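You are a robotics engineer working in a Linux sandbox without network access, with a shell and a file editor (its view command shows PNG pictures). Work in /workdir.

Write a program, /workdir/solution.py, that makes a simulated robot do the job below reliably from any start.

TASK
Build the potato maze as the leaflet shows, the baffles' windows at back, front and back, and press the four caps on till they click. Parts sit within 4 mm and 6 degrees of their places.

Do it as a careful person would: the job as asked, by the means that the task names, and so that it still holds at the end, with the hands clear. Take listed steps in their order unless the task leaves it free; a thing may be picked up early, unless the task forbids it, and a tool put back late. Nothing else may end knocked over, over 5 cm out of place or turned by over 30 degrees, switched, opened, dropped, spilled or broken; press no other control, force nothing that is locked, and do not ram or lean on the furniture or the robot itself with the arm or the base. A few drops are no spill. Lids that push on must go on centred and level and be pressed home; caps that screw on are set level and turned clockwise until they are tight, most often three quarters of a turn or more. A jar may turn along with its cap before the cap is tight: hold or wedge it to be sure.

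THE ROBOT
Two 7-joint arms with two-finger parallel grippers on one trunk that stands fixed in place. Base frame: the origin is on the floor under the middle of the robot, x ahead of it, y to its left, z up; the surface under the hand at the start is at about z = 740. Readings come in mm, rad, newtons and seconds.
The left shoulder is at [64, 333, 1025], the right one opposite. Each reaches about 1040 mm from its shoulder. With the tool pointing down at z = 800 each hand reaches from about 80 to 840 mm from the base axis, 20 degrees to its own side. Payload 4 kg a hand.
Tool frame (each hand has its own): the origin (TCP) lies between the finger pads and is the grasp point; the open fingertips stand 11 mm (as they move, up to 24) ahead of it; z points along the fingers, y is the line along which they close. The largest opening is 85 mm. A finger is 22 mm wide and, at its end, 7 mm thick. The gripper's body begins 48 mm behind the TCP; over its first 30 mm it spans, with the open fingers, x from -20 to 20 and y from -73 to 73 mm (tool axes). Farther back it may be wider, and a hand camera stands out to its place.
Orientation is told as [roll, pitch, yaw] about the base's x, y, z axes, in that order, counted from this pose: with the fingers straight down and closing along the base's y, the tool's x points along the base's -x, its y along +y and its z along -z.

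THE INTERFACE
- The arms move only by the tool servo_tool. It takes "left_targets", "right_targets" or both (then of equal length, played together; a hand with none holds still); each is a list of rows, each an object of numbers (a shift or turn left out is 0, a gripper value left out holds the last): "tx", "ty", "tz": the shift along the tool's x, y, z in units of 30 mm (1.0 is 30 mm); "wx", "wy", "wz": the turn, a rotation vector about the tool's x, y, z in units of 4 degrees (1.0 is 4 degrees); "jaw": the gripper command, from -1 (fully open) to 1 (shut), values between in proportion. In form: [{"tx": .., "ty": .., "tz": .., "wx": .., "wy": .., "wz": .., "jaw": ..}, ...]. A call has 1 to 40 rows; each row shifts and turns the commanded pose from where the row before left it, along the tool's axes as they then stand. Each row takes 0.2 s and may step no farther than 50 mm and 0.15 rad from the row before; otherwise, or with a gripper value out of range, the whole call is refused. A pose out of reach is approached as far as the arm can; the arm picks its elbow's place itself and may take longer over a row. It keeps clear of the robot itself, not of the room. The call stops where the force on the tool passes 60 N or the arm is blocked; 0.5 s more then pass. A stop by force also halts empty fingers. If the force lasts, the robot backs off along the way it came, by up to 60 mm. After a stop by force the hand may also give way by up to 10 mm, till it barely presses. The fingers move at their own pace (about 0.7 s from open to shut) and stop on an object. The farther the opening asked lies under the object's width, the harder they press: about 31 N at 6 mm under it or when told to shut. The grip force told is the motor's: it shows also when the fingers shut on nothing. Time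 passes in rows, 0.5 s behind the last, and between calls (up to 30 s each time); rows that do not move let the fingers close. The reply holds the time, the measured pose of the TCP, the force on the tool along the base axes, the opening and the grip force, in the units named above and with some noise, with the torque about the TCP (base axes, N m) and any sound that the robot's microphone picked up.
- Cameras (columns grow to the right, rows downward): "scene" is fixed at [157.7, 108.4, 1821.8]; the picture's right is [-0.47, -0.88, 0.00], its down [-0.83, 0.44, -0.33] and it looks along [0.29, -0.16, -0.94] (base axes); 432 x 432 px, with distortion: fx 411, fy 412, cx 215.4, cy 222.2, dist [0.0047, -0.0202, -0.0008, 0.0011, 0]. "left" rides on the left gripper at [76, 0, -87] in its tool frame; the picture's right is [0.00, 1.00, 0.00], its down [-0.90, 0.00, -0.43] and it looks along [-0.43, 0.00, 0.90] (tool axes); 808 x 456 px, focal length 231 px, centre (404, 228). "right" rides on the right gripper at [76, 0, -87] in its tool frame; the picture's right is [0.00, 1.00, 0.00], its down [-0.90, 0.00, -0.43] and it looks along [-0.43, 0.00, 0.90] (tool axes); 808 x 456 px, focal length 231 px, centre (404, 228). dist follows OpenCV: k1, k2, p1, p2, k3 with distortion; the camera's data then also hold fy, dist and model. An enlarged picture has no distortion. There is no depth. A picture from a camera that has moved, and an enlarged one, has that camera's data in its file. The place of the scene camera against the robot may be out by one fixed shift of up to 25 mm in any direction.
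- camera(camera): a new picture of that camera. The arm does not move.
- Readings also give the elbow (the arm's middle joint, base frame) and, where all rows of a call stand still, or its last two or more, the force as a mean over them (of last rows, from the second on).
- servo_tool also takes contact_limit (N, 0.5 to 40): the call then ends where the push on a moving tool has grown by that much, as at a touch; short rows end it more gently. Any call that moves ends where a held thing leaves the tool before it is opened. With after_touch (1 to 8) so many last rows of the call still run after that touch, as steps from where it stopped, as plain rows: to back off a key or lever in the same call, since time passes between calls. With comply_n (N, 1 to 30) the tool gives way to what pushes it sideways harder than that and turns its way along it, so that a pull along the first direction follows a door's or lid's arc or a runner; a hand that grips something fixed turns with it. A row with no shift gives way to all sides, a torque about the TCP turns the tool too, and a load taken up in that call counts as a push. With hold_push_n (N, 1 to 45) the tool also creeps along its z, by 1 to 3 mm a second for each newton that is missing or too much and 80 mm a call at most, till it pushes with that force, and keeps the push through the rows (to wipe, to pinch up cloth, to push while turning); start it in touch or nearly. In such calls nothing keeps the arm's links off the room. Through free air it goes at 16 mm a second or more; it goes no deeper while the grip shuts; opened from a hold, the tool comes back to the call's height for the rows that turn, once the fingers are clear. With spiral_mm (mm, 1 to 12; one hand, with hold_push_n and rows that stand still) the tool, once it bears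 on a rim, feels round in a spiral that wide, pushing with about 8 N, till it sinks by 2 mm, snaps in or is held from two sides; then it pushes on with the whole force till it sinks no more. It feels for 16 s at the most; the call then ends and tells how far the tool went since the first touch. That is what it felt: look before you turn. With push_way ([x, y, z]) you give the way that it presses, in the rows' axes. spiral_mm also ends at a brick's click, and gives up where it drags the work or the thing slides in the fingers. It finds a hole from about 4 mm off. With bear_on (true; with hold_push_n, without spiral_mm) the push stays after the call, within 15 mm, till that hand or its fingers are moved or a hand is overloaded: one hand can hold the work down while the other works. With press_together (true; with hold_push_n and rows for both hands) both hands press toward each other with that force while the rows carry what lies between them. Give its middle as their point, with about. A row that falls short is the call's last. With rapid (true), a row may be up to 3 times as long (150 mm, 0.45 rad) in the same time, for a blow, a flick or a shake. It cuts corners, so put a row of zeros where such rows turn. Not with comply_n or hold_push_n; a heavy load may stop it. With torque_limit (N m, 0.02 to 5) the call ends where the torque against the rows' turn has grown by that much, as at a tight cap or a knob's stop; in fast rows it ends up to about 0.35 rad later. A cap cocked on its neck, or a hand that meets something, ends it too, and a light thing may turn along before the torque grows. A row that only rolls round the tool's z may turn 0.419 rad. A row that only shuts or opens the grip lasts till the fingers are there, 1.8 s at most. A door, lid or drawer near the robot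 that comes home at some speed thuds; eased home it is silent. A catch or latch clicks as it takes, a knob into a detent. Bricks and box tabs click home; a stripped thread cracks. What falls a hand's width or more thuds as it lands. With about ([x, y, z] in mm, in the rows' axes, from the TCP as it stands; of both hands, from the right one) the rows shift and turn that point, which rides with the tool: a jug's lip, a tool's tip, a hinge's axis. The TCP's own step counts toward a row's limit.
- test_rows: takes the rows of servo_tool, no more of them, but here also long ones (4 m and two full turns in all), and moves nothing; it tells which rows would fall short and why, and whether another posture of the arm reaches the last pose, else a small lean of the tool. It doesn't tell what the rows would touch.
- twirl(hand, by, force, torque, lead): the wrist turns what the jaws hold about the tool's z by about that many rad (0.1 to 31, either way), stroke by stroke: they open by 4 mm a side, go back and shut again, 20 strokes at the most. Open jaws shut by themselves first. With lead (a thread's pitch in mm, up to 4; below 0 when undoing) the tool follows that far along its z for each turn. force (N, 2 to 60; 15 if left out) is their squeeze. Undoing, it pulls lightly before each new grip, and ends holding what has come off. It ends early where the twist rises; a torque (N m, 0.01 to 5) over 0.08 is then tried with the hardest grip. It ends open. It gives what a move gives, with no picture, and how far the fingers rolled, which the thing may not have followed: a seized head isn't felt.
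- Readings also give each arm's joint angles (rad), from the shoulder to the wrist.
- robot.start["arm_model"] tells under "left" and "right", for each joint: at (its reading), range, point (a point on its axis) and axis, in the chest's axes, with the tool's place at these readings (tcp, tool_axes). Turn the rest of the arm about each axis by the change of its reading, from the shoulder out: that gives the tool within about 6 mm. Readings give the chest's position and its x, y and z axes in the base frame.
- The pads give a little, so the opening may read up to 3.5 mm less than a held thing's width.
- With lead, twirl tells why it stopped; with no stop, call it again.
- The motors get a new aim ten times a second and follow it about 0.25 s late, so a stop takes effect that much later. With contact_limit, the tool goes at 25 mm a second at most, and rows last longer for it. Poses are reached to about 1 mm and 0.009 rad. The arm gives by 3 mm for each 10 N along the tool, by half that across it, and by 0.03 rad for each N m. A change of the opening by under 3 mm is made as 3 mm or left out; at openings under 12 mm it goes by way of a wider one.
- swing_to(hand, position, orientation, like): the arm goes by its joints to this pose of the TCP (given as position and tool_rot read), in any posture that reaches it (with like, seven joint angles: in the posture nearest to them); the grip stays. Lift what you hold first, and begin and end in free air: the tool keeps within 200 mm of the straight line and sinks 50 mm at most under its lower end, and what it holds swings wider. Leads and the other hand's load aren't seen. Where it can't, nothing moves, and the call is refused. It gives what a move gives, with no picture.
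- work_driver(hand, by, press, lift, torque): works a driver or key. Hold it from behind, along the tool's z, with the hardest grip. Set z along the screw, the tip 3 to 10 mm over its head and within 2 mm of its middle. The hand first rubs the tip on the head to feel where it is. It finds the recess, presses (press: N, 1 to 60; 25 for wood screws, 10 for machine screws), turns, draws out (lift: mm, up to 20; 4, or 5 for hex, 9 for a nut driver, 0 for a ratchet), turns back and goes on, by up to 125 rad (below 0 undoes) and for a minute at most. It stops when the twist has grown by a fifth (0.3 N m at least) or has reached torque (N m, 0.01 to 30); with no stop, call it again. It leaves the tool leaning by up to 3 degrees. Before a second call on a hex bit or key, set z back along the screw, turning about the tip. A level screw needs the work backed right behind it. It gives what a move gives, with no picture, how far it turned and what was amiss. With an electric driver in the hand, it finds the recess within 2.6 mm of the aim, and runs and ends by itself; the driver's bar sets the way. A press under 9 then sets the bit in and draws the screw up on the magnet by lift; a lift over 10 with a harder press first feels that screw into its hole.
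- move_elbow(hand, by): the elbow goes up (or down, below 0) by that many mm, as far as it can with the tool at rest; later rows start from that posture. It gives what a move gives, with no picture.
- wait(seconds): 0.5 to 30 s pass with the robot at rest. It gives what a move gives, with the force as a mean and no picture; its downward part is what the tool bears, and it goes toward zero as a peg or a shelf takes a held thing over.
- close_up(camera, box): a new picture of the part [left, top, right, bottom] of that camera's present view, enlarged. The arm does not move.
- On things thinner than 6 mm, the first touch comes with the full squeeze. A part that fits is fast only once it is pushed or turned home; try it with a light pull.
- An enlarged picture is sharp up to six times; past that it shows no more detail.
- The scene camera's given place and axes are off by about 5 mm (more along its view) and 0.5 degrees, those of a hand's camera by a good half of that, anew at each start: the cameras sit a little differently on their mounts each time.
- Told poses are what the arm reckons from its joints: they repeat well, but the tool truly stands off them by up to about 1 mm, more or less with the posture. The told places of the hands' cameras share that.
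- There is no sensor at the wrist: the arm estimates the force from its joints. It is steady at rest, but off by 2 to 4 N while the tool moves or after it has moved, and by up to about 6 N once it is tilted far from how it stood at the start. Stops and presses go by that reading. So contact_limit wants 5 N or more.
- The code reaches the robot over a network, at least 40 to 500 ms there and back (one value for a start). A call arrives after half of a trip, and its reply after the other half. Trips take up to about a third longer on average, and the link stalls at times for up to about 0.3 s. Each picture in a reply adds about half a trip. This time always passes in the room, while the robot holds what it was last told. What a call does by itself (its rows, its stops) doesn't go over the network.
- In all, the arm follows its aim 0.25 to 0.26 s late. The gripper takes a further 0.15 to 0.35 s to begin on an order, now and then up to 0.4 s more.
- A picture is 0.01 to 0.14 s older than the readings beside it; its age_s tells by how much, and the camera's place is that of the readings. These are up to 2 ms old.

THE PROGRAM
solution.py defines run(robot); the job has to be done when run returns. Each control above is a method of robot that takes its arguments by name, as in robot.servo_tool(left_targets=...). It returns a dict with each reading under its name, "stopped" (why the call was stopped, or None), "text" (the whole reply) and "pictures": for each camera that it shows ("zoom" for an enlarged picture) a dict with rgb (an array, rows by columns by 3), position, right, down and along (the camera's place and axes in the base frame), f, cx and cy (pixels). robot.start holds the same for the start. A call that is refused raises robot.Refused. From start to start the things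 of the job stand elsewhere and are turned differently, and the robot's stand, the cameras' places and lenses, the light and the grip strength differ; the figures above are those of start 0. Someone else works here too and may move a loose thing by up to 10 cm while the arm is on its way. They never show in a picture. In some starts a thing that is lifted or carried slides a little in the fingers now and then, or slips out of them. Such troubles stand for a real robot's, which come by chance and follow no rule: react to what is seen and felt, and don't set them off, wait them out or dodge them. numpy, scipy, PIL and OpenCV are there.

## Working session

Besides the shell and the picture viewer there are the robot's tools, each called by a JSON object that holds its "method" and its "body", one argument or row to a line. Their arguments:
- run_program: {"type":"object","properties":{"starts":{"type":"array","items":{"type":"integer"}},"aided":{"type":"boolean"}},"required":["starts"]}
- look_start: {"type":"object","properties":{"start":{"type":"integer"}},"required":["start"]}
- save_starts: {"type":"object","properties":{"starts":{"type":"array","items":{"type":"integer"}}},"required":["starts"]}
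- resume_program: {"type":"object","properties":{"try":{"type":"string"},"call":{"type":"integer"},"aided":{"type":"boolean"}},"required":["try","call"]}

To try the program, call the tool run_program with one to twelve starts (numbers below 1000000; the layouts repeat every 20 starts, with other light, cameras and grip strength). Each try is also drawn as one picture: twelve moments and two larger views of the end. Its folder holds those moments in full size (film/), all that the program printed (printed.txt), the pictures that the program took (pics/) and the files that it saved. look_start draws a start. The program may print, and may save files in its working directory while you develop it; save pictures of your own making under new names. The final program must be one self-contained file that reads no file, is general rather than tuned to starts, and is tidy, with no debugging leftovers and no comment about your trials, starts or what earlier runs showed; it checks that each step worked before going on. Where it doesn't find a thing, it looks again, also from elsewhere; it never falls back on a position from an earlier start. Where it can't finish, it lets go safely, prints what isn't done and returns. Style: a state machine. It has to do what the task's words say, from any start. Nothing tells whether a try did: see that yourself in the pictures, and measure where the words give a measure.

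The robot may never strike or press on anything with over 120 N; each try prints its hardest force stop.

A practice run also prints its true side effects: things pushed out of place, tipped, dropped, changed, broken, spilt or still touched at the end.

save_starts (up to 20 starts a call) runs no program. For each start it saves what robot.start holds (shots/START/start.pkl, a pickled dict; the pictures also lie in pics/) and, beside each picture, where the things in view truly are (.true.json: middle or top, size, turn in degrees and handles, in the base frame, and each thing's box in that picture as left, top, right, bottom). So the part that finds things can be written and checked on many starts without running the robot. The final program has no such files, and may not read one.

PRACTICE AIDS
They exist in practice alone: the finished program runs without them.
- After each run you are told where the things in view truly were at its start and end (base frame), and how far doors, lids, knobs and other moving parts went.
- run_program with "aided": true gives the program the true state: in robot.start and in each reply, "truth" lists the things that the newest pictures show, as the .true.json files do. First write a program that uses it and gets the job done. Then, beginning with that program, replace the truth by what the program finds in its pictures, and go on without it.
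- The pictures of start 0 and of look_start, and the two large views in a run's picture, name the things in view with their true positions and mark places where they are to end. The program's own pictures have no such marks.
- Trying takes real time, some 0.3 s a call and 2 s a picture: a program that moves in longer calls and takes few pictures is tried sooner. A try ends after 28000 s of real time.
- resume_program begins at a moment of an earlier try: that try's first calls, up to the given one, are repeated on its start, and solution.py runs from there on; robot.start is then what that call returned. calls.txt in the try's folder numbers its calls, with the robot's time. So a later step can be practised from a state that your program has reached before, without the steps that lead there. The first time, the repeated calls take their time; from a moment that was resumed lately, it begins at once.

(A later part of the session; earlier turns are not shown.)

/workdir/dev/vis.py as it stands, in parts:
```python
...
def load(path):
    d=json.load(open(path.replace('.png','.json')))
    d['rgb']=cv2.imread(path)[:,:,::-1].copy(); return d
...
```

```bash
cd /workdir; for f in build.sh log.py dry.py ed.py elb.py off.py sumr.py slides.py; do echo "=== $f"; cat dev/$f; done; ls runs; nproc; free -g
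```

```text
=== build.sh
#!/bin/bash
cd /workdir; cat src/*.py > solution.py; cp solution.py dev/sol.py; if [ -n "$1" ]; then cat "$@" >> solution.py; fi; python3 -m py_compile solution.py && echo built
=== log.py


# ======== development logging (not part of the final program)
import json as _json, time as _time, traceback as _tb
np.set_printoptions(precision=2, suppress=True, linewidth=220)
_S = dict(n=0, truth={}, B=None, log=None, stop=None)
def _w(*a):
    _S['log'].write(' '.join(str(x) for x in a) + '\n'); _S['log'].flush()
def _f(F): return f"{F.place}{np.degrees(Rotation.from_matrix(F.axes).as_euler('xyz'))}"
def _dump(F): return None if F is None else [F.place.tolist(), F.axes.tolist()]
_call0 = Link.call
def _call(self, tool, **a):
    r = _call0(self, tool, **a); _S['n'] += 1
    if tool == 'servo_tool':
        side = 'left' if 'left_targets' in a else 'right'
        o = {k: v for k, v in a.items() if 'targets' not in k}
        heard = [l for l in r['text'].splitlines() if 'heard' in l]
        _w(f"  #{_S['n']} t{r['clock']:.0f} {side[0]} {len(a[side + '_targets'])}r {o or ''} p{np.array(r[side + '_position'])} F{np.array(r[side + '_contact_force'])} w{r[side + '_gripper_width']} q{np.array(r[side + '_joint angles'])} ey{r[side + '_elbow'][1]:.0f}", (r['stopped'] or '')[:60], heard or '')
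    if r.get('truth'):
        T = r['truth']; T = T.get('things', T) if isinstance(T, dict) else T
        _S['last_truth'] = T
        if tool != 'servo_tool':
            _S['tf'].write(_json.dumps([_S['n'], T]) + '\n'); _S['tf'].flush()
    return r
Link.call = _call
_pic0 = Picture.__init__
def _pic(self, data, hand):
    _pic0(self, data, hand); self.n = _S['n']; b = _S['B'].bench
    _S['pf'].write(_json.dumps(dict(n=self.n, side=hand.side, mount=hand.mount.tolist(), width=hand.width, tool=_dump(hand.pose),
        things=[(t.name, getattr(t.holder, 'name', getattr(t.holder, 'side', None)), _dump(t.offset)) for t in b.kit])) + '\n'); _S['pf'].flush()
Picture.__init__ = _pic
_TN = {BASE: 'maze base', POT: 'clay pot', POTATO: 'seed potato', LID: 'maze lid', CAP: 'post cap', POST: 'corner post', BAFFLE: 'black baffle',
       WINDOW_WALL: 'window wall', SHORT_WALL: 'short wall', LONG_WALL: 'long wall', PANE: 'clear pane'}
def _vs(thing):
    c = thing.pose.at((thing.shape.low + thing.shape.high) / 2)
    T = [t for t in _S.get('last_truth', []) if t['name'] == _TN.get(thing.shape)]
    if not T: return ''
    t = min(T, key=lambda t: np.linalg.norm(c - t['centre']))
    dy = np.degrees(wrap(thing.pose.yaw - np.radians(t['yaw']), 2 * np.pi / thing.shape.symmetry)) if thing.shape.symmetry else 0
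    return f"TRUTH d{np.round(c - t['centre'], 1)} dyaw {dy:.1f} tilt {t['tilt']}"
_fit0 = fit
def fit(thing, pictures, spread, others=(), pivot=None):
    before = thing.pose; ref = pivot or before
    s = _fit0(thing, pictures, spread, others, pivot)
    d = ref.inverse() @ thing.pose @ before.inverse() @ ref
    _w(f"    fit {thing.name} {[p.n for p in pictures]} s{spread[0]:.1f} -> {s:.2f} d{_f(d)}", _vs(thing), pictures[0].hand.mount * [1, 1, 1, 1e3, 1e3, 1e3] if len(spread) > 6 else '')
    return s
_search0 = search
def search(things, picture, centre, radius, yaws, count=3):
    r = _search0(things, picture, centre, radius, yaws, count)
    _w(f"    search {things[0].name} [{picture.n}] r{radius}", [(round(s, 2), *np.round(p.place[:2]).tolist(), round(np.degrees(p.yaw))) for s, p in r]); return r
def _state(name):
    f0 = getattr(Builder, name)
    def f(self):
        _w(f"== {name} {self.steps[0].part.name if self.steps else ''} #{_S['n']} t{self.link.readings['clock']:.0f} real{_time.time() - _S['t0']:.0f}")
        try: return f0(self)
        except Setback as e:
            _w('!! SETBACK', e); print(f"[#{_S['n']} {name}]", end=' '); raise
    setattr(Builder, name, f)
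for _n in [n for n in 'survey calibrate take_stock approach take align insert let_go inspect press clear_away recover give_up retrieve review finish'.split() if hasattr(Builder, n)]: _state(_n)
_plan0 = Builder.plan_grasp
def _plan(self, *a):
    _plan0(self, *a); t = self.step.part.pose.upright() @ self.grasp
    _w(f"    plan {self.hand.side} lean {np.degrees(self.grasp.lean):.0f} twist {np.degrees(self.hand.twist(t)):.0f} spare {self.hand.spare_reach(t):.0f}")
Builder.plan_grasp = _plan
def run(robot):
    _S.update(log=open('log.txt', 'w'), pf=open('pics.jsonl', 'w'), tf=open('truth.jsonl', 'w'), t0=_time.time(), n=0)
    if robot.start.get('truth'):
        T = robot.start['truth']; _S['last_truth'] = T.get('things', T) if isinstance(T, dict) else T
    _S['B'] = Builder(robot)
    try: _S['B'].run()
    except Exception:
        _w(_tb.format_exc()); raise
    print(f"calls {_S['n']} clock {_S['B'].link.readings['clock']:.0f} real {_time.time() - _S['t0']:.0f}")
=== dry.py
"""dry run: kinematic stub robot, vision stubbed with the truth"""
import sys,pickle,time; sys.path.insert(0,'/workdir/dev')
import numpy as np, sol
from sol import *
from vis import truth
np.set_printoptions(precision=1,suppress=True,linewidth=220)
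class Fake:
    class Refused(Exception): pass
    def __init__(s,n):
        s.start=pickle.load(open(f'/workdir/shots/{n}/start.pkl','rb')); s.r=dict(s.start); s.B=None; s.rows=0; s.calls=0; s.pics=0; s.minspare=99; s.maxtw=0; s.near=999; s.minclear=(99,)
        s.pose={h:Frame(s.r[h+'_position'],Rotation.from_euler('xyz',s.r[h+'_tool_rot']).as_matrix()@np.diag([-1.,1,-1])) for h in('left','right')}
    def servo_tool(s,left_targets=None,right_targets=None,**o):
        h='left' if left_targets else 'right'; rows=left_targets or right_targets; s.r['text']=''; B=s.B; hand=B.bench.hands[h=='right']; s.calls+=1
        assert len(rows)<=40
        for r in rows:
            v=np.array([r.get(k,0) for k in('tx','ty','tz','wx','wy','wz')])*([30]*3+[np.radians(4)]*3)
            assert np.linalg.norm(v[:3])<=50 and np.linalg.norm(v[3:])<=.15,v
            s.pose[h]=s.pose[h].nudged(v); s.rows+=1
            if 'jaw' in r: s.r[h+'_gripper_width']=max((1-r['jaw'])*42.5,B.step.grip.width if B.steps and r['jaw']==1 else 0)
            s.minspare=min(s.minspare,hand.spare_reach(s.pose[h])); s.near=min(s.near,np.hypot(*hand.arm(s.pose[h])[:2]))
            if s.calls>8: s.maxtw=max(s.maxtw,abs(hand.twist(s.pose[h])))
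        if o.get('contact_limit')==7: s.pose[h]=s.pose[h].raised(4)
        if not B.steps and len(rows)==4: s.r['text']='heard: snap'
        p=s.pose[h]; s.r[h+'_position']=p.place.tolist(); s.r[h+'_tool_rot']=Rotation.from_matrix(p.axes@np.diag([-1.,1,-1])).as_euler('xyz').tolist()
        s.r[h+'_joint angles']=[0]*6+[-hand.outward*hand.twist(p)]
        if B.steps and B.bench.things:
            c=B.bench.clearance(p.at(gripper_skin(s.r[h+'_gripper_width']))[None],B.step.part)[0]
            s.minclear=min(s.minclear,(round(c,1),B.step.part.name))
        return dict(s.r)
    def camera(s,camera,box=None):
        s.pics+=1; c=s.pose[camera]@Frame(CAMERA_PLACE,CAMERA_AXES)
        d=dict(rgb=np.zeros((20,20,3)),f=231,cx=404,cy=228,position=c.place,right=c.axes[:,0],down=c.axes[:,1],along=c.axes[:,2])
        return dict(s.r,pictures={camera:d,'zoom':d})
    close_up=camera
def go(n,verbose):
    d={}
    for t in truth(n): d.setdefault(t['name'],[]).append(t)
    F=Fake(n); B=Builder(F); F.B=B; b=B.bench
    fr=lambda t,z:Frame([*t['centre'][:2],z],np.radians(t['yaw']))
    b.base.offset=fr(d['maze base'][0],764); b.rack.offset=fr(d['window wall'][0],762).moved(y=120); b.lid.offset=fr(d['maze lid'][0],744)
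    L=b.lid.offset; b.stand.offset=L.moved(0,-110,21); b.pot.offset=fr(d['clay pot'][0],744); b.potato.offset=fr(d['seed potato'][0],744)
    for c,(x,y) in zip(b.caps,((45,-163),(95,-163),(45,-203),(95,-203))): c.offset=L.moved(x,y)
    sol.fit=lambda *a,**k:0.9; Builder.window_side=lambda *a:1
    out=[]; i0=Builder.let_go
    def lg(self):
        h=self.hand; out.append(f"{self.step.part.name[:2]}{h.side[0].upper()}{np.degrees(self.grasp.lean):.0f}/{np.degrees(h.twist(h.pose)):.0f}"); return i0(self)
    B.let_go=lambda:lg(B); t0=time.time(); B.run()
    print(n,' '.join(out),f'| rows {F.rows} calls {F.calls} pics {F.pics} spare {F.minspare:.0f} near {F.near:.0f} twist {np.degrees(F.maxtw):.0f} clear {F.minclear} cpu {time.time()-t0:.0f}',flush=True)
for n in map(int,sys.argv[1:]): go(n,False)
=== ed.py
import glob
def sub(a,b,n=1):
    hits=[p for p in sorted(glob.glob('/workdir/src/*.py')) if a in open(p).read()]
    assert len(hits)==1,(hits,a)
    s=open(hits[0]).read(); assert n==0 or s.count(a)==n,(s.count(a),a)
    open(hits[0],'w').write(s.replace(a,b))
def between(start,end,new):
    hits=[p for p in sorted(glob.glob('/workdir/src/*.py')) if start in open(p).read()]
    assert len(hits)==1,(hits,start)
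    s=open(hits[0]).read(); assert s.count(start)==1,start; i=s.index(start); j=s.index(end,i+1) if end else len(s)
    open(hits[0],'w').write(s[:i]+new+s[j:])
=== elb.py
import sys,re,numpy as np
for R in sys.argv[1:]:
  for side in 'lr':
    out=[]; sg=1 if side=='r' else -1; ey=[]; q1=[]
    for l in open(R+'/log.txt'):
        m=re.match(r'  #(\d+) t\d+ '+side+r' (\d+)r .*?p\[(.*?)\].*q\[(.*?)\] ey(\S+)',l)
        if not m: continue
        p=np.array(m[3].split(),float); q=np.array(m[4].split(),float)
        e=421*np.sin(q[1])*np.array([np.cos(sg*q[0]),np.sin(sg*q[0])]); a=p[:2]-[62,-332*sg]; d=np.linalg.norm(a); a/=d
        ey.append(float(m[5])); q1.append(q[0])
        if int(m[2])>5: out.append(f"{d/10:.0f}:{-sg*(a[0]*e[1]-a[1]*e[0]):.0f}")
    print(R[5:],side,'ey',min(ey),max(ey),'q1',min(q1),max(q1),' '.join(out[:40]) if len(sys.argv)<4 else '')
=== off.py
"""offline helpers: load logged pictures as Picture objects, draw overlays"""
import sys,glob,json,time; sys.path.insert(0,'/workdir/dev')
from sol import *
import vis
from vis import save,truth
np.set_printoptions(precision=2,suppress=True,linewidth=200)
rad,deg=np.radians,np.degrees
ML=np.array([-0.94,3.54,0.03,.00577,.00748,-.00584]); MR=np.array([-3.71,-0.27,-4.96,.0005,-.0011,-.0025])
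class H: pass
def pic(path,mount=np.zeros(6),width=85):
    d=vis.load(path); h=H(); h.mount=np.array(mount,float); h.width=width
    cam=Frame(d['position'],Rotation.from_matrix(np.array([d['right'],d['down'],d['along']]).T).as_matrix())
    h.pose=cam@Frame(CAMERA_PLACE,CAMERA_AXES).inverse()
    p=Picture(d,h); p.tool=h.pose; p.rgb=d['rgb']; return p
def P(run,n,m=np.zeros(6),width=85): return pic(glob.glob(f'/workdir/runs/{run:03d}_*/pics/{n:03d}_*.png')[0],m,width)
def draw(p,things,others=(),scale=1,crop=None,gripper=False,gain=1):
    im=cv2.resize(np.clip(p.rgb*float(gain),0,255).astype(np.uint8),None,fx=scale,fy=scale,interpolation=cv2.INTER_CUBIC); U=[]
    for t in things:
        e=t.outline(p.camera.place,[p.gripper,*things,*others]); u=p.project(t.pose.at(e[:,:3]))*scale; U.append(u)
        for a in u:
            if 0<=a[0]<im.shape[1] and 0<=a[1]<im.shape[0]: im[int(a[1]),int(a[0])]=(0,255,255); im[int(a[1]),min(int(a[0])+1,im.shape[1]-1)]=(0,255,255)
    if gripper:
        for b in p.gripper.shape.boxes[[0,2,3,4,5]]:
            c=p.project(p.gripper.pose.at(Shape([b]).corners))*scale
            cv2.polylines(im,[cv2.convexHull(c.astype(np.int32))],True,(255,0,255),1)
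    if crop:
        u=np.vstack(U); lo=np.maximum(u.min(0)-crop,0).astype(int); hi=(u.max(0)+crop).astype(int); im=im[lo[1]:hi[1],lo[0]:hi[0]]
    return im
def tile(ims,cols,out='/workdir/v/a.png'):
    h=max(i.shape[0] for i in ims); w=max(i.shape[1] for i in ims); M=np.zeros((h*((len(ims)+cols-1)//cols),w*cols,3),np.uint8)
    for k,i in enumerate(ims): M[k//cols*h:k//cols*h+i.shape[0],k%cols*w:k%cols*w+i.shape[1]]=i
    save(out,M)
def fmt(F): return f'{F.place} rot {deg(Rotation.from_matrix(F.axes).as_euler("xyz"))}'
class _L:
    def __init__(s): s.readings={f'{h}_{k}':v for h in('left','right') for k,v in (('position',[0,0,0]),('tool_rot',[0,0,0]),('gripper_width',85))}
def rundir(run,start): return glob.glob(f'/workdir/runs/{run:03d}_start{start}*')[0]
def RP(run,start,n,side=None):
    """the picture of call n with the mount and the bench of that moment"""
    R=rundir(run,start); L=[json.loads(l) for l in open(R+'/pics.jsonl')]
    files=sorted(f for f in glob.glob(R+'/pics/*.png') if not f.split('/')[-1].startswith('000'))
    later=[d for d in L if d['n']>0]
    if n==0: d=[d for d in L if d['n']==0 and d['side']==side][0]; f=R+f'/pics/000_{side}.png'
    else: k=[d['n'] for d in later].index(n); d=later[k]; f=files[k]
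    link=_L(); b=Bench(link); hand=b.hands[d['side']=='right']; hand.mount=np.array(d['mount'])
    tool=Frame(*d['tool']); s=d['side']
    link.readings.update({s+'_position':tool.place,s+'_tool_rot':Rotation.from_matrix(tool.axes@np.diag([-1.,1,-1])).as_euler('xyz'),s+'_gripper_width':d['width']})
    by={t.name:t for t in b.kit}; by.update(left=b.hands[0],right=b.hands[1])
    for name,holder,off in d['things']:
        if name in by: by[name].holder=by.get(holder); by[name].offset=Frame(*off) if off else None
    data=vis.load(f); p=Picture(data,hand); p.rgb=data['rgb']; p.file=f
    return p,b
=== sumr.py
"""compact per-part summary of a run log"""
import sys,re,glob
for R in sys.argv[1:]:
    print('#####',R); state=''; line=''; part=None
    for l in open(R+'/log.txt'):
        if l.startswith('=='):
            m=re.match(r'== (\w+) (.*?) ?#(\d+)',l); state=m[1]
            if state in('approach','press','survey'): print(line); line=f'{m[2][:8] or state} #{m[3]}:'
            line+=' |'+state[:3]
        elif l.startswith('!!'): line+=' !!'+l[11:60].strip()
        elif l.startswith('    fit'):
            m=re.match(r'    fit (.*?) \[.*?-> (\S+)',l); t=re.search(r'TRUTH d\[(.*?)\]',l)
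            e=''
            if t: v=[float(x) for x in t[1].split()]; e=f'({(v[0]**2+v[1]**2)**.5:.1f})'
            line+=f' {m[1][:2]}{m[2][1:]}{e}'
        elif l.startswith('    search'): line+=' S'
        elif 'stopped' in l: line+=' *'
        elif 'snap' in l: line+=' SNAP'+re.search(r'F\[.*?\]',l)[0]
    print(line)
=== slides.py
"""truth of the held part in the tool's frame, picture by picture; prints changes"""
import sys,json,numpy as np
TN={'pot':'clay pot','potato':'seed potato','lid':'maze lid','cap':'post cap','post':'corner post','baffle':'black baffle'}
for R in sys.argv[1:]:
    T={n:t for n,t in map(json.loads,open(R+'/truth.jsonl'))}; last={}
    for d in map(json.loads,open(R+'/pics.jsonl')):
        for name,holder,off in d['things']:
            if holder==d['side'] and d['n'] in T:
                p,A=map(np.array,d['tool']); c=[t for t in T[d['n']] if t['name']==TN.get(name.split()[0],name)]
                if not c: continue
                t=min(c,key=lambda t:np.linalg.norm(p-t['centre'])); yaw=np.arctan2(A[1,0],A[0,0])
                v=np.array(t['centre'])-p; v=np.array([v[0]*np.cos(yaw)+v[1]*np.sin(yaw),-v[0]*np.sin(yaw)+v[1]*np.cos(yaw),v[2],t['tilt'],(t['yaw']-np.degrees(yaw))%90])
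                if np.linalg.norm(v[:3])>150: continue
                if name in last and d['n']-last[name][0]<12:
                    e=v-last[name][1]; e[4]=(e[4]+45)%90-45
                    if abs(e[2])>1.6 or np.hypot(*e[:2])>2.6 or abs(e[3])>1 or abs(e[4])>1.6: print(R[5:],name,last[name][0],'->',d['n'],'dx dy dz dtilt dyaw',np.round(e,1))
                last[name]=d['n'],v
002_start1
003_start7
004_start7
005_start7
006_start7
007_start7
008_start7
009_start7
010_start7
011_start7
012_start7
013_start27
013_start34
014_start20
014_start27
014_start34
014_start38
015_start20
015_start21
015_start22
015_start23
015_start24
015_start25
015_start26
015_start28
2
               total        used        free      shared  buff/cache   available
Mem:               3           0           3           0           0           3
Swap:              0           0           0
```

View /workdir/start0/pics/000_scene.png

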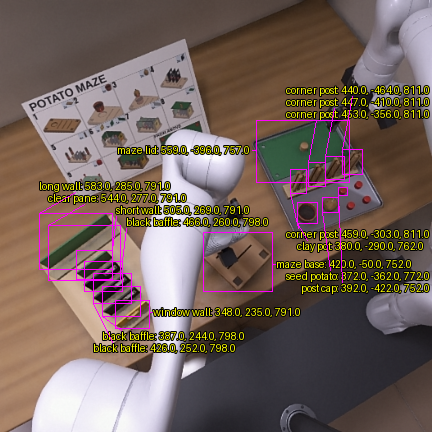

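```bash
cd /workdir && cat > /tmp/q.py <<'E'
import pickle,numpy as np
np.set_printoptions(precision=2,suppress=True,linewidth=200)
for n in range(20):
    s=pickle.load(open(f'shots/{n}/start.pkl','rb'))
    print(n,*[f"{h[0]} {np.round(s[h+'_position'])} {np.array(s[h+'_joint angles'])} e{np.round(s[h+'_elbow'])}" for h in('left','right')])
s=pickle.load(open(f'shots/0/start.pkl','rb'))
print(s['arm_model']['right'])
E
python3 /tmp/q.py; python3 dev/elb.py runs/015_start20 runs/015_start23 runs/015_start22
```

```text
0 l [ 376.   16. 1031.] [ 0.87  0.34  0.14  1.49 -0.05  1.31  2.41] e[ 155.  225. 1421.] r [ 478. -406. 1004.] [ 0.45  0.4   0.91  1.64 -0.33  1.26 -2.62] e[ 215. -263. 1410.]
1 l [ 444.  120. 1064.] [ 0.13  0.36 -0.54  1.41  0.18  1.42  2.48] e[ 204.  318. 1420.] r [ 468. -276. 1059.] [-0.68  0.59 -1.4   1.5   0.59  1.53  2.44] e[ 232. -484. 1377.]
2 l [ 445.  117. 1051.] [ 0.01  0.41 -0.74  1.44  0.28  1.4   2.39] e[ 224.  335. 1412.] r [ 536. -326.  986.] [-0.6   0.69 -1.1   1.46  0.62  1.37  2.62] e[ 272. -486. 1353.]
3 l [ 528.  128. 1024.] [ 0.06  0.58 -0.63  1.25  0.33  1.42  2.48] e[ 286.  323. 1379.] r [ 405. -218. 1094.] [-0.64  0.34 -1.3   1.55  0.33  1.5   2.47] e[ 163. -419. 1423.]
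4 l [ 497.  221. 1061.] [-0.02  0.37 -0.39  1.38  0.14  1.42  2.77] e[ 209.  339. 1418.] r [ 490. -237. 1066.] [-0.48  0.55 -1.19  1.4   0.51  1.52  2.47] e[ 247. -437. 1386.]
5 l [ 519.  164. 1003.] [-0.13  0.58 -0.81  1.38  0.41  1.35  2.45] e[ 285.  366. 1379.] r [ 474. -266. 1070.] [-0.62  0.56 -1.33  1.45  0.55  1.55  2.47] e[ 232. -467. 1384.]
6 l [ 451.   92. 1083.] [ 0.28  0.38 -0.42  1.3   0.15  1.49  2.46] e[ 210.  294. 1416.] r [ 507. -369. 1023.] [ 0.52  0.45  0.93  1.52 -0.36  1.35 -2.7 ] e[ 226. -244. 1402.]
7 l [ 503.  206. 1033.] [-0.38  0.64 -1.19  1.41  0.58  1.48  2.36] e[ 284.  430. 1367.] r [ 506. -198. 1033.] [-0.27  0.54 -0.93  1.39  0.43  1.42  2.48] e[ 264. -393. 1388.]
8 l [ 449.  102. 1054.] [ 0.21  0.39 -0.48  1.4   0.18  1.4   2.45] e[ 214.  304. 1416.] r [ 552. -297.  989.] [-0.5   0.7  -1.05  1.39  0.61  1.4   2.59] e[ 291. -465. 1350.]
9 l [528. 339. 994.] [ 0.64  0.59  1.1   1.52 -0.53  1.36 -2.64] e[ 256.  195. 1372.] r [ 454.  -74. 1089.] [ 0.38  0.4  -0.31  1.24  0.12  1.52  2.47] e[ 212. -276. 1413.]
10 l [ 508.  192. 1016.] [-0.27  0.58 -0.97  1.42  0.48  1.39  2.44] e[ 276.  398. 1379.] r [ 411. -206. 1092.] [-0.56  0.37 -1.27  1.52  0.35  1.51  2.43] e[ 178. -416. 1420.]
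11 l [ 542.   42. 1067.] [ 0.41  0.65 -0.29  0.9   0.17  1.62  2.5 ] e[ 294.  234. 1361.] r [ 581. -493.  993.] [ 0.13  0.7   0.88  1.21 -0.53  1.45 -2.46] e[ 335. -302. 1342.]
12 l [ 517.  168. 1033.] [-0.06  0.52 -0.68  1.32  0.32  1.41  2.54] e[ 265.  350. 1392.] r [ 490. -236. 1050.] [-0.47  0.55 -1.16  1.44  0.5   1.48  2.47] e[ 248. -436. 1386.]
13 l [ 443.  122. 1052.] [ 0.07  0.38 -0.62  1.45  0.22  1.39  2.44] e[ 211.  325. 1418.] r [ 501. -302. 1036.] [-0.63  0.58 -1.18  1.46  0.54  1.45  2.59] e[ 237. -470. 1380.]
14 l [ 455.  296. 1087.] [-0.64  0.35 -1.03  1.47  0.3   1.49  2.75] e[ 168.  420. 1422.] r [ 529. -123. 1026.] [ 0.04  0.59 -0.68  1.24  0.36  1.43  2.46] e[ 291. -327. 1376.]
15 l [532. 107. 998.] [ 0.16  0.6  -0.52  1.26  0.29  1.35  2.48] e[ 293.  300. 1374.] r [ 454. -299. 1027.] [-0.8   0.69 -1.53  1.63  0.69  1.5   2.36] e[ 235. -525. 1354.]
16 l [ 449.   98. 1032.] [ 0.19  0.41 -0.52  1.45  0.21  1.34  2.42] e[ 223.  306. 1412.] r [ 466. -280. 1056.] [-0.7   0.61 -1.42  1.52  0.6   1.53  2.43] e[ 232. -490. 1374.]
17 l [ 413.  201. 1086.] [-0.09  0.19 -0.54  1.54  0.1   1.43  2.69] e[ 137.  343. 1438.] r [ 418. -192. 1075.] [-0.3   0.28 -0.87  1.55  0.21  1.42  2.56] e[ 163. -370. 1431.]
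18 l [ 496.  222. 1040.] [-0.19  0.42 -0.66  1.44  0.26  1.37  2.66] e[ 225.  369. 1410.] r [ 515. -174.  990.] [-0.15  0.58 -0.8   1.44  0.42  1.3   2.46] e[ 283. -371. 1380.]
19 l [523. 146. 987.] [ 0.07  0.55 -0.51  1.38  0.27  1.28  2.55] e[ 277.  321. 1385.] r [ 546. -391.  987.] [ 0.54  0.7   1.22  1.46 -0.66  1.44 -2.45] e[ 302. -197. 1343.]
{'at': [0.45187, 0.39985, 0.90897, 1.63939, -0.32987, 1.26571, -2.62358], 'range': [[-3.05433, 3.05433], [-2.19911, 2.19911], [-3.05433, 3.05433], [0.03491, 2.53073], [-3.05433, 3.05433], [-2.04204, 2.04204], [-3.05433, 3.05433]], 'point': [[60.0, -330.0, -128.4], [62.3, -334.8, 0.0], [138.8, -304.8, 193.8], [215.0, -263.5, 385.6], [389.9, -356.6, 320.7], [477.7, -406.5, 288.8], [477.7, -406.0, 121.3]], 'axis': [[0.0, 0.0, 1.0], [-0.4366, 0.8997, 0.0], [-0.3503, -0.17, -0.9211], [0.3854, 0.8701, -0.3071], [-0.8277, 0.4731, 0.3018], [0.4967, 0.8679, 0.0017], [0.0005, -0.0023, 1.0]], 'slides': [False, False, False, False, False, False, False], 'tcp': [477.6, -405.7, -20.7], 'tool_axes': [[-1.0, 0.0018, 0.0005], [0.0018, 1.0, 0.0023], [-0.0005, 0.0023, -1.0]]}
015_start20 l ey 14.0 482.0 q1 0.24 1.38 
015_start20 r ey -672.0 39.0 q1 0.07 3.06 
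015_start23 l ey 60.0 338.0 q1 -0.07 1.21 
015_start23 r ey -684.0 -347.0 q1 1.0 3.06 
015_start22 l ey 71.0 337.0 q1 0.04 1.07 
015_start22 r ey -454.0 -96.0 q1 -1.12 0.95 
```

```bash
cd /workdir && grep -E '^  #[0-9]+ t[0-9]+ r |^==' runs/015_start23/log.txt | cut -c1-200 | grep -B1 ' r ' | head -50; echo; grep -E '^  #[0-9]+ t[0-9]+ r ' runs/015_start20/log.txt | awk '{print}' | grep -E ' r ([5-9]|[1-4][0-9])r' | cut -c1-200 | sed 's/F\[.*\] w//' | head -70
```

```text
== calibrate pot #0 t0 real12
  #1 t11 r 27r  p[ 283.2 -549.2 1024.7] F[-0.2 -0.6  2.2] w85.1 q[ 1.   -0.1   1.72  1.92  0.12  1.21  0.68] ey-369  
  #11 t32 r 18r  p[ 671.  -316.2  941.6] F[-1.9  1.5  1.5] w85.1 q[ 2.71 -1.04  1.92  1.01  0.95  1.58  1.58] ey-468  
  #13 t35 r 11r  p[ 525.3 -293.7 1000.8] F[-0.1  1.8 -0.2] w85.1 q[ 2.51 -0.64  1.97  1.51  0.59  1.38  0.4 ] ey-466  
  #15 t38 r 12r  p[ 553.3 -278.7  925. ] F[-0.6  1.2  0.9] w85.1 q[ 2.75 -0.65  2.39  1.53  0.47  1.15 -0.69] ey-411  
  #17 t41 r 11r  p[ 531.2 -260.5  959.7] F[0.2 0.8 4.5] w85.1 q[ 2.76 -0.56  2.38  1.55  0.41  1.19 -1.8 ] ey-396  
  #19 t42 r 2r  p[ 543.  -224.5 1000.5] F[-3.8  1.4  1.3] w85.1 q[ 2.85 -0.57  2.35  1.41  0.41  1.33 -1.84] ey-379  
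--
== calibrate pot #20 t42 real43
  #21 t44 r 7r  p[ 591.1 -234.4  939.7] F[0.4 0.6 3.5] w85.1 q[ 2.9  -0.72  2.43  1.34  0.47  1.25 -2.42] ey-380  
  #23 t47 r 11r  p[ 628.9 -211.2 1000. ] F[-2.3  2.8  1.8] w85.1 q[ 2.92 -0.84  2.16  1.02  0.67  1.56 -1.4 ] ey-384  
  #25 t50 r 12r  p[ 554.6 -316.9  924.2] F[0.  2.6 3.4] w85.1 q[ 2.47 -0.9   1.85  1.55  0.87  1.37 -0.34] ey-521  
  #27 t53 r 11r  p[ 674.4 -352.7  959. ] F[-1.2  1.3  2.4] w85.1 q[ 2.66 -1.11  1.74  0.94  1.1   1.71  1.01] ey-492  
  #29 t59 r 24r  p[ 543.1 -223.   999.5] F[-1.3 -0.5  2.3] w85.1 q[ 2.79 -0.62  2.2   1.41  0.5   1.36 -1.92] ey-399  
--
== calibrate pot #30 t59 real57
  #31 t61 r 7r  p[ 590.3 -233.9  939.5] F[-1.6  0.5  2.4] w85.1 q[ 2.88 -0.73  2.4   1.34  0.49  1.26 -2.44] ey-385  
  #33 t64 r 11r  p[ 628.5 -211.8  999.7] F[-1.2  0.8  3.6] w85.1 q[ 2.91 -0.85  2.15  1.03  0.67  1.56 -1.4 ] ey-385  
  #35 t67 r 12r  p[ 553.7 -316.5  925.2] F[0.7 1.1 3.4] w85.1 q[ 2.47 -0.9   1.84  1.56  0.88  1.37 -0.35] ey-523  
  #37 t70 r 11r  p[ 674.  -351.9  960.3] F[-2.  -0.2  2.1] w85.1 q[ 2.66 -1.11  1.73  0.94  1.1   1.72  1.01] ey-492  
  #39 t76 r 24r  p[ 543.5 -223.3  999.6] F[ 0.4 -2.5  2.2] w85.1 q[ 2.77 -0.63  2.17  1.4   0.52  1.38 -1.93] ey-405  
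--
== calibrate pot #40 t76 real72
  #41 t78 r 7r  p[ 590.8 -235.   940.6] F[-1.7  1.4  0.9] w85.1 q[ 2.88 -0.73  2.39  1.34  0.49  1.27 -2.44] ey-387  
  #43 t81 r 11r  p[ 628.6 -211.7  999.9] F[-1.3 -0.2  2.4] w85.1 q[ 2.91 -0.85  2.13  1.03  0.69  1.57 -1.41] ey-388  
  #45 t84 r 12r  p[ 553.9 -316.8  924.7] F[0.  0.6 2.6] w85.1 q[ 2.47 -0.91  1.83  1.55  0.89  1.38 -0.36] ey-524  
  #47 t87 r 11r  p[ 673.8 -352.6  959.3] F[-1.6  2.5  1.7] w85.1 q[ 2.65 -1.11  1.72  0.94  1.11  1.72  1.  ] ey-494  
  #49 t93 r 24r  p[ 544.7 -231.3 1000.6] F[-0.2  0.3  2.7] w85.1 q[ 2.75 -0.63  2.16  1.41  0.52  1.37 -1.92] ey-410  
--
== calibrate pot #50 t93 real86
  #51 t95 r 7r  p[ 592.8 -242.7  939.3] F[-1.6 -0.4  2.5] w85.1 q[ 2.85 -0.74  2.37  1.33  0.52  1.27 -2.45] ey-394  
  #53 t98 r 11r  p[ 630.8 -220.7  999.8] F[-1.6  0.4  2.4] w85.1 q[ 2.89 -0.86  2.11  1.02  0.7   1.58 -1.41] ey-394  
  #55 t101 r 12r  p[ 555.5 -324.8  924.5] F[-1.7  1.2  1.3] w85.1 q[ 2.45 -0.92  1.81  1.55  0.9   1.39 -0.36] ey-531  
  #57 t104 r 11r  p[ 674.9 -361.4  960.1] F[1.2 2.5 2.2] w85.1 q[ 2.65 -1.12  1.71  0.93  1.13  1.73  1.01] ey-497  
== take_stock pot #58 t104 real95
  #59 t110 r 24r  p[ 546.4 -238.2  999.9] F[0.5 0.4 1.8] w85.1 q[ 2.73 -0.64  2.15  1.41  0.54  1.38 -1.94] ey-414  
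== approach pot #60 t110 real103
  #61 t119 r 19r  p[ 414.9 -242.7  917.3] F[-0.1  0.8  1.5] w72.5 q[ 2.42 -0.86  1.56  2.    0.9   1.3  -0.41] ey-528  
== take pot #62 t119 real108
  #63 t120 r 1r  p[ 415.2 -241.8  917.3] F[-0.1  0.6  1.2] w72.5 q[ 2.43 -0.86  1.57  1.99  0.9   1.3  -0.41] ey-527  
  #64 t125 r 5r {'contact_limit': 9} p[ 414.5 -241.5  810.4] F[ 0.5 -0.6  2.7] w72.2 q[ 2.53 -1.01  1.8   2.13  1.17  1.11 -0.58] ey-521  
  #66 t126 r 2r {'contact_limit': 9} p[ 414.8 -241.9  786.5] F[-0.5  0.4  2. ] w72.2 q[ 2.56 -1.05  1.85  2.15  1.24  1.08 -0.62] ey-518  
  #67 t128 r 1r  p[ 414.7 -241.8  786.7] F[-0.5  0.6  2.1] w52.9 q[ 2.56 -1.05  1.85  2.15  1.24  1.08 -0.62] ey-518  
  #69 t132 r 12r  p[ 414.9 -241.8  935.6] F[-1.   0.3 -0.9] w52.9 q[ 2.41 -0.83  1.54  1.96  0.86  1.33 -0.38] ey-525  
== align pot #69 t132 real120
  #70 t134 r 8r  p[476.3 -45.9 935.1] F[-0.5  0.5  1.2] w52.9 q[ 3.04 -0.97  1.73  1.5   0.96  1.48 -0.18] ey-351  
== insert pot #71 t134 real123
  #72 t135 r 1r  p[477.3 -47.6 936.2] F[-0.8  0.8  1.3] w52.9 q[ 3.04 -0.97  1.72  1.5   0.96  1.48 -0.18] ey-353  
  #73 t140 r 5r {'contact_limit': 9} p[478.  -46.8 819.2] F[-0.2  0.2  1.9] w52.9 q[ 3.06 -1.12  1.85  1.64  1.13  1.28 -0.29] ey-348  
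  #75 t141 r 1r {'contact_limit': 8} p[477.6 -47.  810. ] F[-1.2  1.6  2. ] w52.9 q[ 3.06 -1.14  1.87  1.65  1.14  1.27 -0.29] ey-347  

  #1 t12 r 27r  p[ 280.2 -552.2 1024.6] 85.2 q[ 0.2   0.03  1.04  1.92 -0.03  1.2   0.85] ey-335  
  #11 t34 r 17r  p[ 612.1 -428.2  938.9] 85.2 q[ 0.07  0.71  0.48  1.23 -0.31  1.28  2.28] ey-317  
  #13 t38 r 11r  p[ 474.9 -378.4 1000. ] 85.2 q[ 0.45  0.36  0.8   1.67 -0.28  1.23  1.18] ey-270  
  #15 t41 r 12r  p[ 504.7 -368.8  924.1] 85.2 q[ 0.58  0.62  1.04  1.72 -0.57  1.15  0.21] ey-202  
  #17 t44 r 11r  p[ 487.7 -346.5  959.3] 85.2 q[ 0.79  0.69  1.39  1.73 -0.7   1.34 -0.78] ey-144  
  #21 t56 r 20r  p[ 380.2 -289.6  918.7] 72.3 q[ 0.84  0.26  0.88  2.11 -0.26  0.88  0.97] ey-250  
  #24 t62 r 5r {'contact_limit': 9} p[ 380.6 -289.9  811.3] 72.0 q[ 0.6   0.51  0.64  2.25 -0.59  0.55  1.28] ey-218  
  #29 t70 r 12r  p[ 381.  -289.6  936.9] 52.8 q[ 0.88  0.23  0.91  2.07 -0.22  0.94  0.93] ey-258  
  #30 t73 r 8r  p[ 462.4 -100.5  936.2] 51.9 q[ 0.93  0.51  0.62  1.63 -0.33  1.1   1.14] ey-166  
  #32 t75 r 5r  p[478.5 -31.9 935.9] 51.9 q[ 1.01  0.64  0.67  1.45 -0.41  1.2   0.81] ey-120  
  #33 t80 r 5r {'contact_limit': 9} p[478.6 -32.6 820. ] 51.9 q[ 0.97  0.79  0.6   1.59 -0.52  0.94  0.9 ] ey-85  
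  #36 t85 r 9r {'contact_limit': 7} p[477.8 -32.2 801.8] 51.9 q[ 0.96  0.81  0.58  1.6  -0.54  0.89  0.91] ey-81 stopped in row 9 (right hand): the force on the tool changed 
  #38 t89 r 11r  p[477.7 -32.6 918.1] 68.1 q[ 1.    0.65  0.66  1.49 -0.42  1.15  0.82] ey-116  
  #41 t94 r 11r  p[ 369.7 -362.3  917.5] 56.1 q[ 0.6   0.23  0.84  2.14 -0.23  0.85  1.43] ey-280  
  #44 t100 r 5r {'contact_limit': 9} p[ 371.7 -362.   830.5] 56.1 q[ 0.41  0.44  0.67  2.26 -0.5   0.58  1.69] ey-263  
  #49 t109 r 12r  p[ 371.3 -362.1  930.4] 38.1 q[ 0.63  0.21  0.86  2.12 -0.2   0.9   1.4 ] ey-283  
  #50 t112 r 10r  p[500.2 -98.1 929.9] 38.1 q[ 0.91  0.61  0.69  1.52 -0.41  1.16  0.96] ey-142  
  #53 t117 r 5r {'contact_limit': 9} p[479.1 -32.4 845.6] 38.1 q[ 0.99  0.75  0.63  1.57 -0.5   0.99  0.89] ey-91  
  #56 t122 r 11r {'contact_limit': 7} p[478.2 -32.  822.7] 38.1 q[ 0.98  0.78  0.61  1.59 -0.52  0.93  0.9 ] ey-86 stopped in row 11 (right hand): the force on the tool change 
  #59 t128 r 10r  p[478.4 -31.8 917.5] 50.4 q[ 1.01  0.65  0.67  1.48 -0.42  1.15  0.82] ey-115  
  #62 t133 r 16r  p[ 280.8 -552.7 1025.2] 50.4 q[ 0.53  0.09  1.44  1.91 -0.09  1.22  0.94] ey-317  
  #134 t265 r 15r  p[ 440.7 -463.   918.3] 38.4 q[ 0.54  0.82  1.52  1.87 -0.84  1.33 -0.47] ey-179  
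  #142 t276 r 12r  p[ 439.5 -462.9  994.1] 20.1 q[ 0.59  0.72  1.62  1.74 -0.73  1.48 -0.56] ey-182  
  #143 t283 r 30r  p[ 410.  -106.6  993.5] 20.1 q[ 1.13  0.36  0.78  1.69 -0.27  1.21  1.59] ey-195  
  #145 t285 r 6r  p[536.5 -65.8 994. ] 20.1 q[ 0.88  0.67  0.73  1.21 -0.43  1.42  1.68] ey-132  
  #146 t291 r 5r {'contact_limit': 9} p[535.8 -66.1 877.8] 20.1 q[ 0.88  0.77  0.68  1.41 -0.51  1.13  1.76] ey-106  
  #149 t295 r 12r {'contact_limit': 7} p[536.4 -67.1 848.6] 20.1 q[ 0.87  0.81  0.65  1.44 -0.52  1.07  1.77] ey-100  
  #151 t299 r 7r  p[535.  -65.9 917.6] 30.0 q[ 0.88  0.72  0.7   1.36 -0.47  1.22  1.72] ey-116  
  #154 t308 r 30r  p[ 446.4 -409.4  918.7] 38.1 q[ 0.7   0.87  1.61  1.9  -0.89  1.39 -0.54] ey-130  
  #162 t319 r 12r  p[ 446.9 -409.1  995. ] 20.1 q[ 0.74  0.77  1.71  1.76 -0.76  1.53 -0.63] ey-138  
  #163 t324 r 18r  p[ 335.8 -129.7  993.5] 20.1 q[ 1.76  0.47  1.6   1.92 -0.49  1.27  0.31] ey-135  
  #166 t330 r 5r {'contact_limit': 9} p[ 335.5 -131.9  878.1] 20.1 q[ 1.53  0.62  1.33  2.13 -0.74  0.98  0.52] ey-83  
  #169 t335 r 11r {'contact_limit': 7} p[ 335.2 -130.1  849. ] 20.1 q[ 1.47  0.66  1.24  2.16 -0.82  0.92  0.57] ey-69 stopped in row 11 (right hand): the force on the tool change 
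  #171 t339 r 7r  p[ 335.3 -130.5  918.6] 30.0 q[ 1.61  0.55  1.42  2.07 -0.63  1.08  0.42] ey-105  
  #174 t343 r 11r  p[ 452.8 -355.9  917.7] 38.1 q[ 0.6   0.46  0.94  1.9  -0.44  1.    1.99] ey-229  
  #182 t355 r 12r  p[ 453.2 -356.7  995.4] 20.1 q[ 0.67  0.36  1.01  1.75 -0.32  1.22  1.88] ey-242  
  #183 t358 r 11r  p[305.  -34.7 994.4] 20.1 q[ 1.83  0.5   1.41  1.79 -0.51  1.29  0.01] ey-128  
  #186 t365 r 5r {'contact_limit': 9} p[305.2 -34.4 877.8] 20.1 q[ 1.68  0.65  1.21  2.   -0.73  1.02  0.19] ey-70  
  #189 t370 r 11r {'contact_limit': 7} p[305.8 -34.7 849. ] 20.1 q[ 1.64  0.7   1.16  2.03 -0.81  0.96  0.25] ey-53 stopped in row 11 (right hand): the force on the tool change 
  #191 t373 r 7r  p[305.2 -34.8 918.2] 30.0 q[ 1.74  0.6   1.29  1.94 -0.64  1.11  0.13] ey-90  
  #194 t378 r 10r  p[ 459.9 -303.1  917.9] 38.1 q[ 0.88  0.61  1.25  1.89 -0.65  1.13  0.49] ey-146  
  #202 t389 r 12r  p[ 459.2 -303.1  994.2] 20.1 q[ 0.96  0.52  1.35  1.74 -0.52  1.31  0.38] ey-162  
  #203 t392 r 11r  p[381.8  -9.8 993.1] 20.1 q[ 1.58  0.91  1.69  1.57 -0.9   1.66 -1.2 ] ey6  
  #205 t395 r 6r  p[505.2  29.8 993. ] 20.1 q[ 1.21  1.    1.5   1.09 -1.03  1.77 -1.35] ey0  
  #206 t400 r 5r {'contact_limit': 9} p[505.9  30.2 876.9] 20.1 q[ 1.25  1.15  1.44  1.29 -1.12  1.57 -1.24] ey33  
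  #209 t405 r 11r {'contact_limit': 7} p[505.7  29.5 848.9] 20.1 q[ 1.25  1.19  1.42  1.33 -1.16  1.53 -1.22] ey39 stopped in row 11 (right hand): the force on the tool change 
  #212 t410 r 7r  p[506.4  29.6 918.5] 30.0 q[ 1.24  1.09  1.47  1.24 -1.08  1.64 -1.27] ey23  
  #215 t416 r 19r  p[ 280.7 -552.2 1025.5] 30.0 q[ 1.18 -0.05  1.98  1.91  0.05  1.21  0.78] ey-350  
  #299 t574 r 11r  p[ 560.1 -396.7  918.6] 42.0 q[ 2.47 -0.71  2.29  1.52  0.56  1.17 -0.4 ] ey-486  
  #302 t580 r 5r {'contact_limit': 9} p[ 559.  -396.7  803.9] 42.0 q[ 2.52 -0.86  2.4   1.65  0.7   0.91 -0.51] ey-500  
  #307 t588 r 12r  p[ 558.1 -397.   924.3] 22.8 q[ 2.46 -0.7   2.28  1.52  0.55  1.18 -0.4 ] ey-485  
  #308 t593 r 18r  p[483.1 -82.5 923.9] 22.8 q[ 2.97 -0.88  1.86  1.56  0.85  1.36  0.67] ey-371  
  #314 t603 r 12r {'contact_limit': 7} p[421.4 -49.8 884.1] 22.8 q[ 3.06 -0.88  1.9   1.74  0.88  1.22  0.47] ey-342  
  #317 t608 r 6r  p[421.9 -49.8 917.3] 38.4 q[ 3.04 -0.84  1.85  1.69  0.83  1.28  0.5 ] ey-348  
  #320 t614 r 21r  p[ 392.  -422.8  916.8] 35.7 q[ 2.09 -0.36  2.22  2.05  0.36  0.9  -0.6 ] ey-447  
  #322 t618 r 11r  p[ 391.6 -422.8  916.8] 35.7 q[ 1.94 -0.49  1.94  2.05  0.55  0.98  0.23] ey-504  
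  #323 t624 r 6r {'contact_limit': 9} p[ 391.2 -421.8  793.7] 35.7 q[ 2.21 -0.7   2.29  2.2   0.92  0.66 -0.07] ey-536  
  #328 t631 r 12r  p[ 391.2 -422.1  919.2] 20.1 q[ 1.93 -0.48  1.93  2.05  0.55  0.99  0.23] ey-504  
  #329 t634 r 13r  p[ 546.2 -101.8  918.6] 20.1 q[ 2.97 -0.94  1.93  1.39  0.88  1.4   0.83] ey-372  
  #335 t642 r 10r {'contact_limit': 7} p[537.  -67.3 887. ] 20.1 q[ 3.05 -0.99  1.96  1.41  0.92  1.35  0.75] ey-348  
  #337 t645 r 6r  p[537.1 -68.  914.6] 30.0 q[ 3.05 -0.96  1.93  1.37  0.89  1.4   0.77] ey-348  
  #342 t654 r 19r  p[ 384.7 -470.7  918.9] 36.0 q[ 1.93 -0.4   2.17  2.02  0.41  0.92 -0.24] ey-472  
  #345 t661 r 6r {'contact_limit': 9} p[ 385.6 -471.9  795.2] 36.0 q[ 2.18 -0.64  2.47  2.17  0.74  0.58 -0.53] ey-523  
  #350 t668 r 12r  p[ 385.9 -471.1  919.8] 19.5 q[ 1.94 -0.4   2.17  2.02  0.42  0.93 -0.25] ey-473  
  #351 t671 r 11r  p[ 314.5 -154.1  918.4] 19.5 q[ 2.72 -0.39  1.89  2.15  0.47  0.92 -0.27] ey-381  
  #357 t678 r 10r {'contact_limit': 7} p[ 339.2 -128.6  898.4] 19.5 q[ 2.89 -0.5   2.01  2.08  0.58  0.92 -0.37] ey-365 stopped in row 6 (right hand): the force on the tool changed 
  #360 t681 r 11r {'contact_limit': 7} p[ 339.8 -130.2  898.2] 19.5 q[ 2.88 -0.5   2.01  2.08  0.58  0.92 -0.37] ey-366 stopped in row 5 (right hand): the force on the tool changed 
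  #363 t685 r 10r {'contact_limit': 7} p[ 339.2 -127.7  898. ] 19.5 q[ 2.89 -0.51  2.01  2.08  0.58  0.92 -0.38] ey-365 stopped in row 6 (right hand): the force on the tool changed 
  #366 t690 r 11r {'contact_limit': 7} p[ 338.  -129.5  887.6] 19.5 q[ 2.91 -0.52  2.03  2.1   0.61  0.89 -0.4 ] ey-364 stopped in row 11 (right hand): the force on the tool change 
  #368 t694 r 6r  p[ 337.3 -129.4  917.6] 30.0 q[ 2.83 -0.47  1.94  2.06  0.54  0.97 -0.34] ey-373  
```

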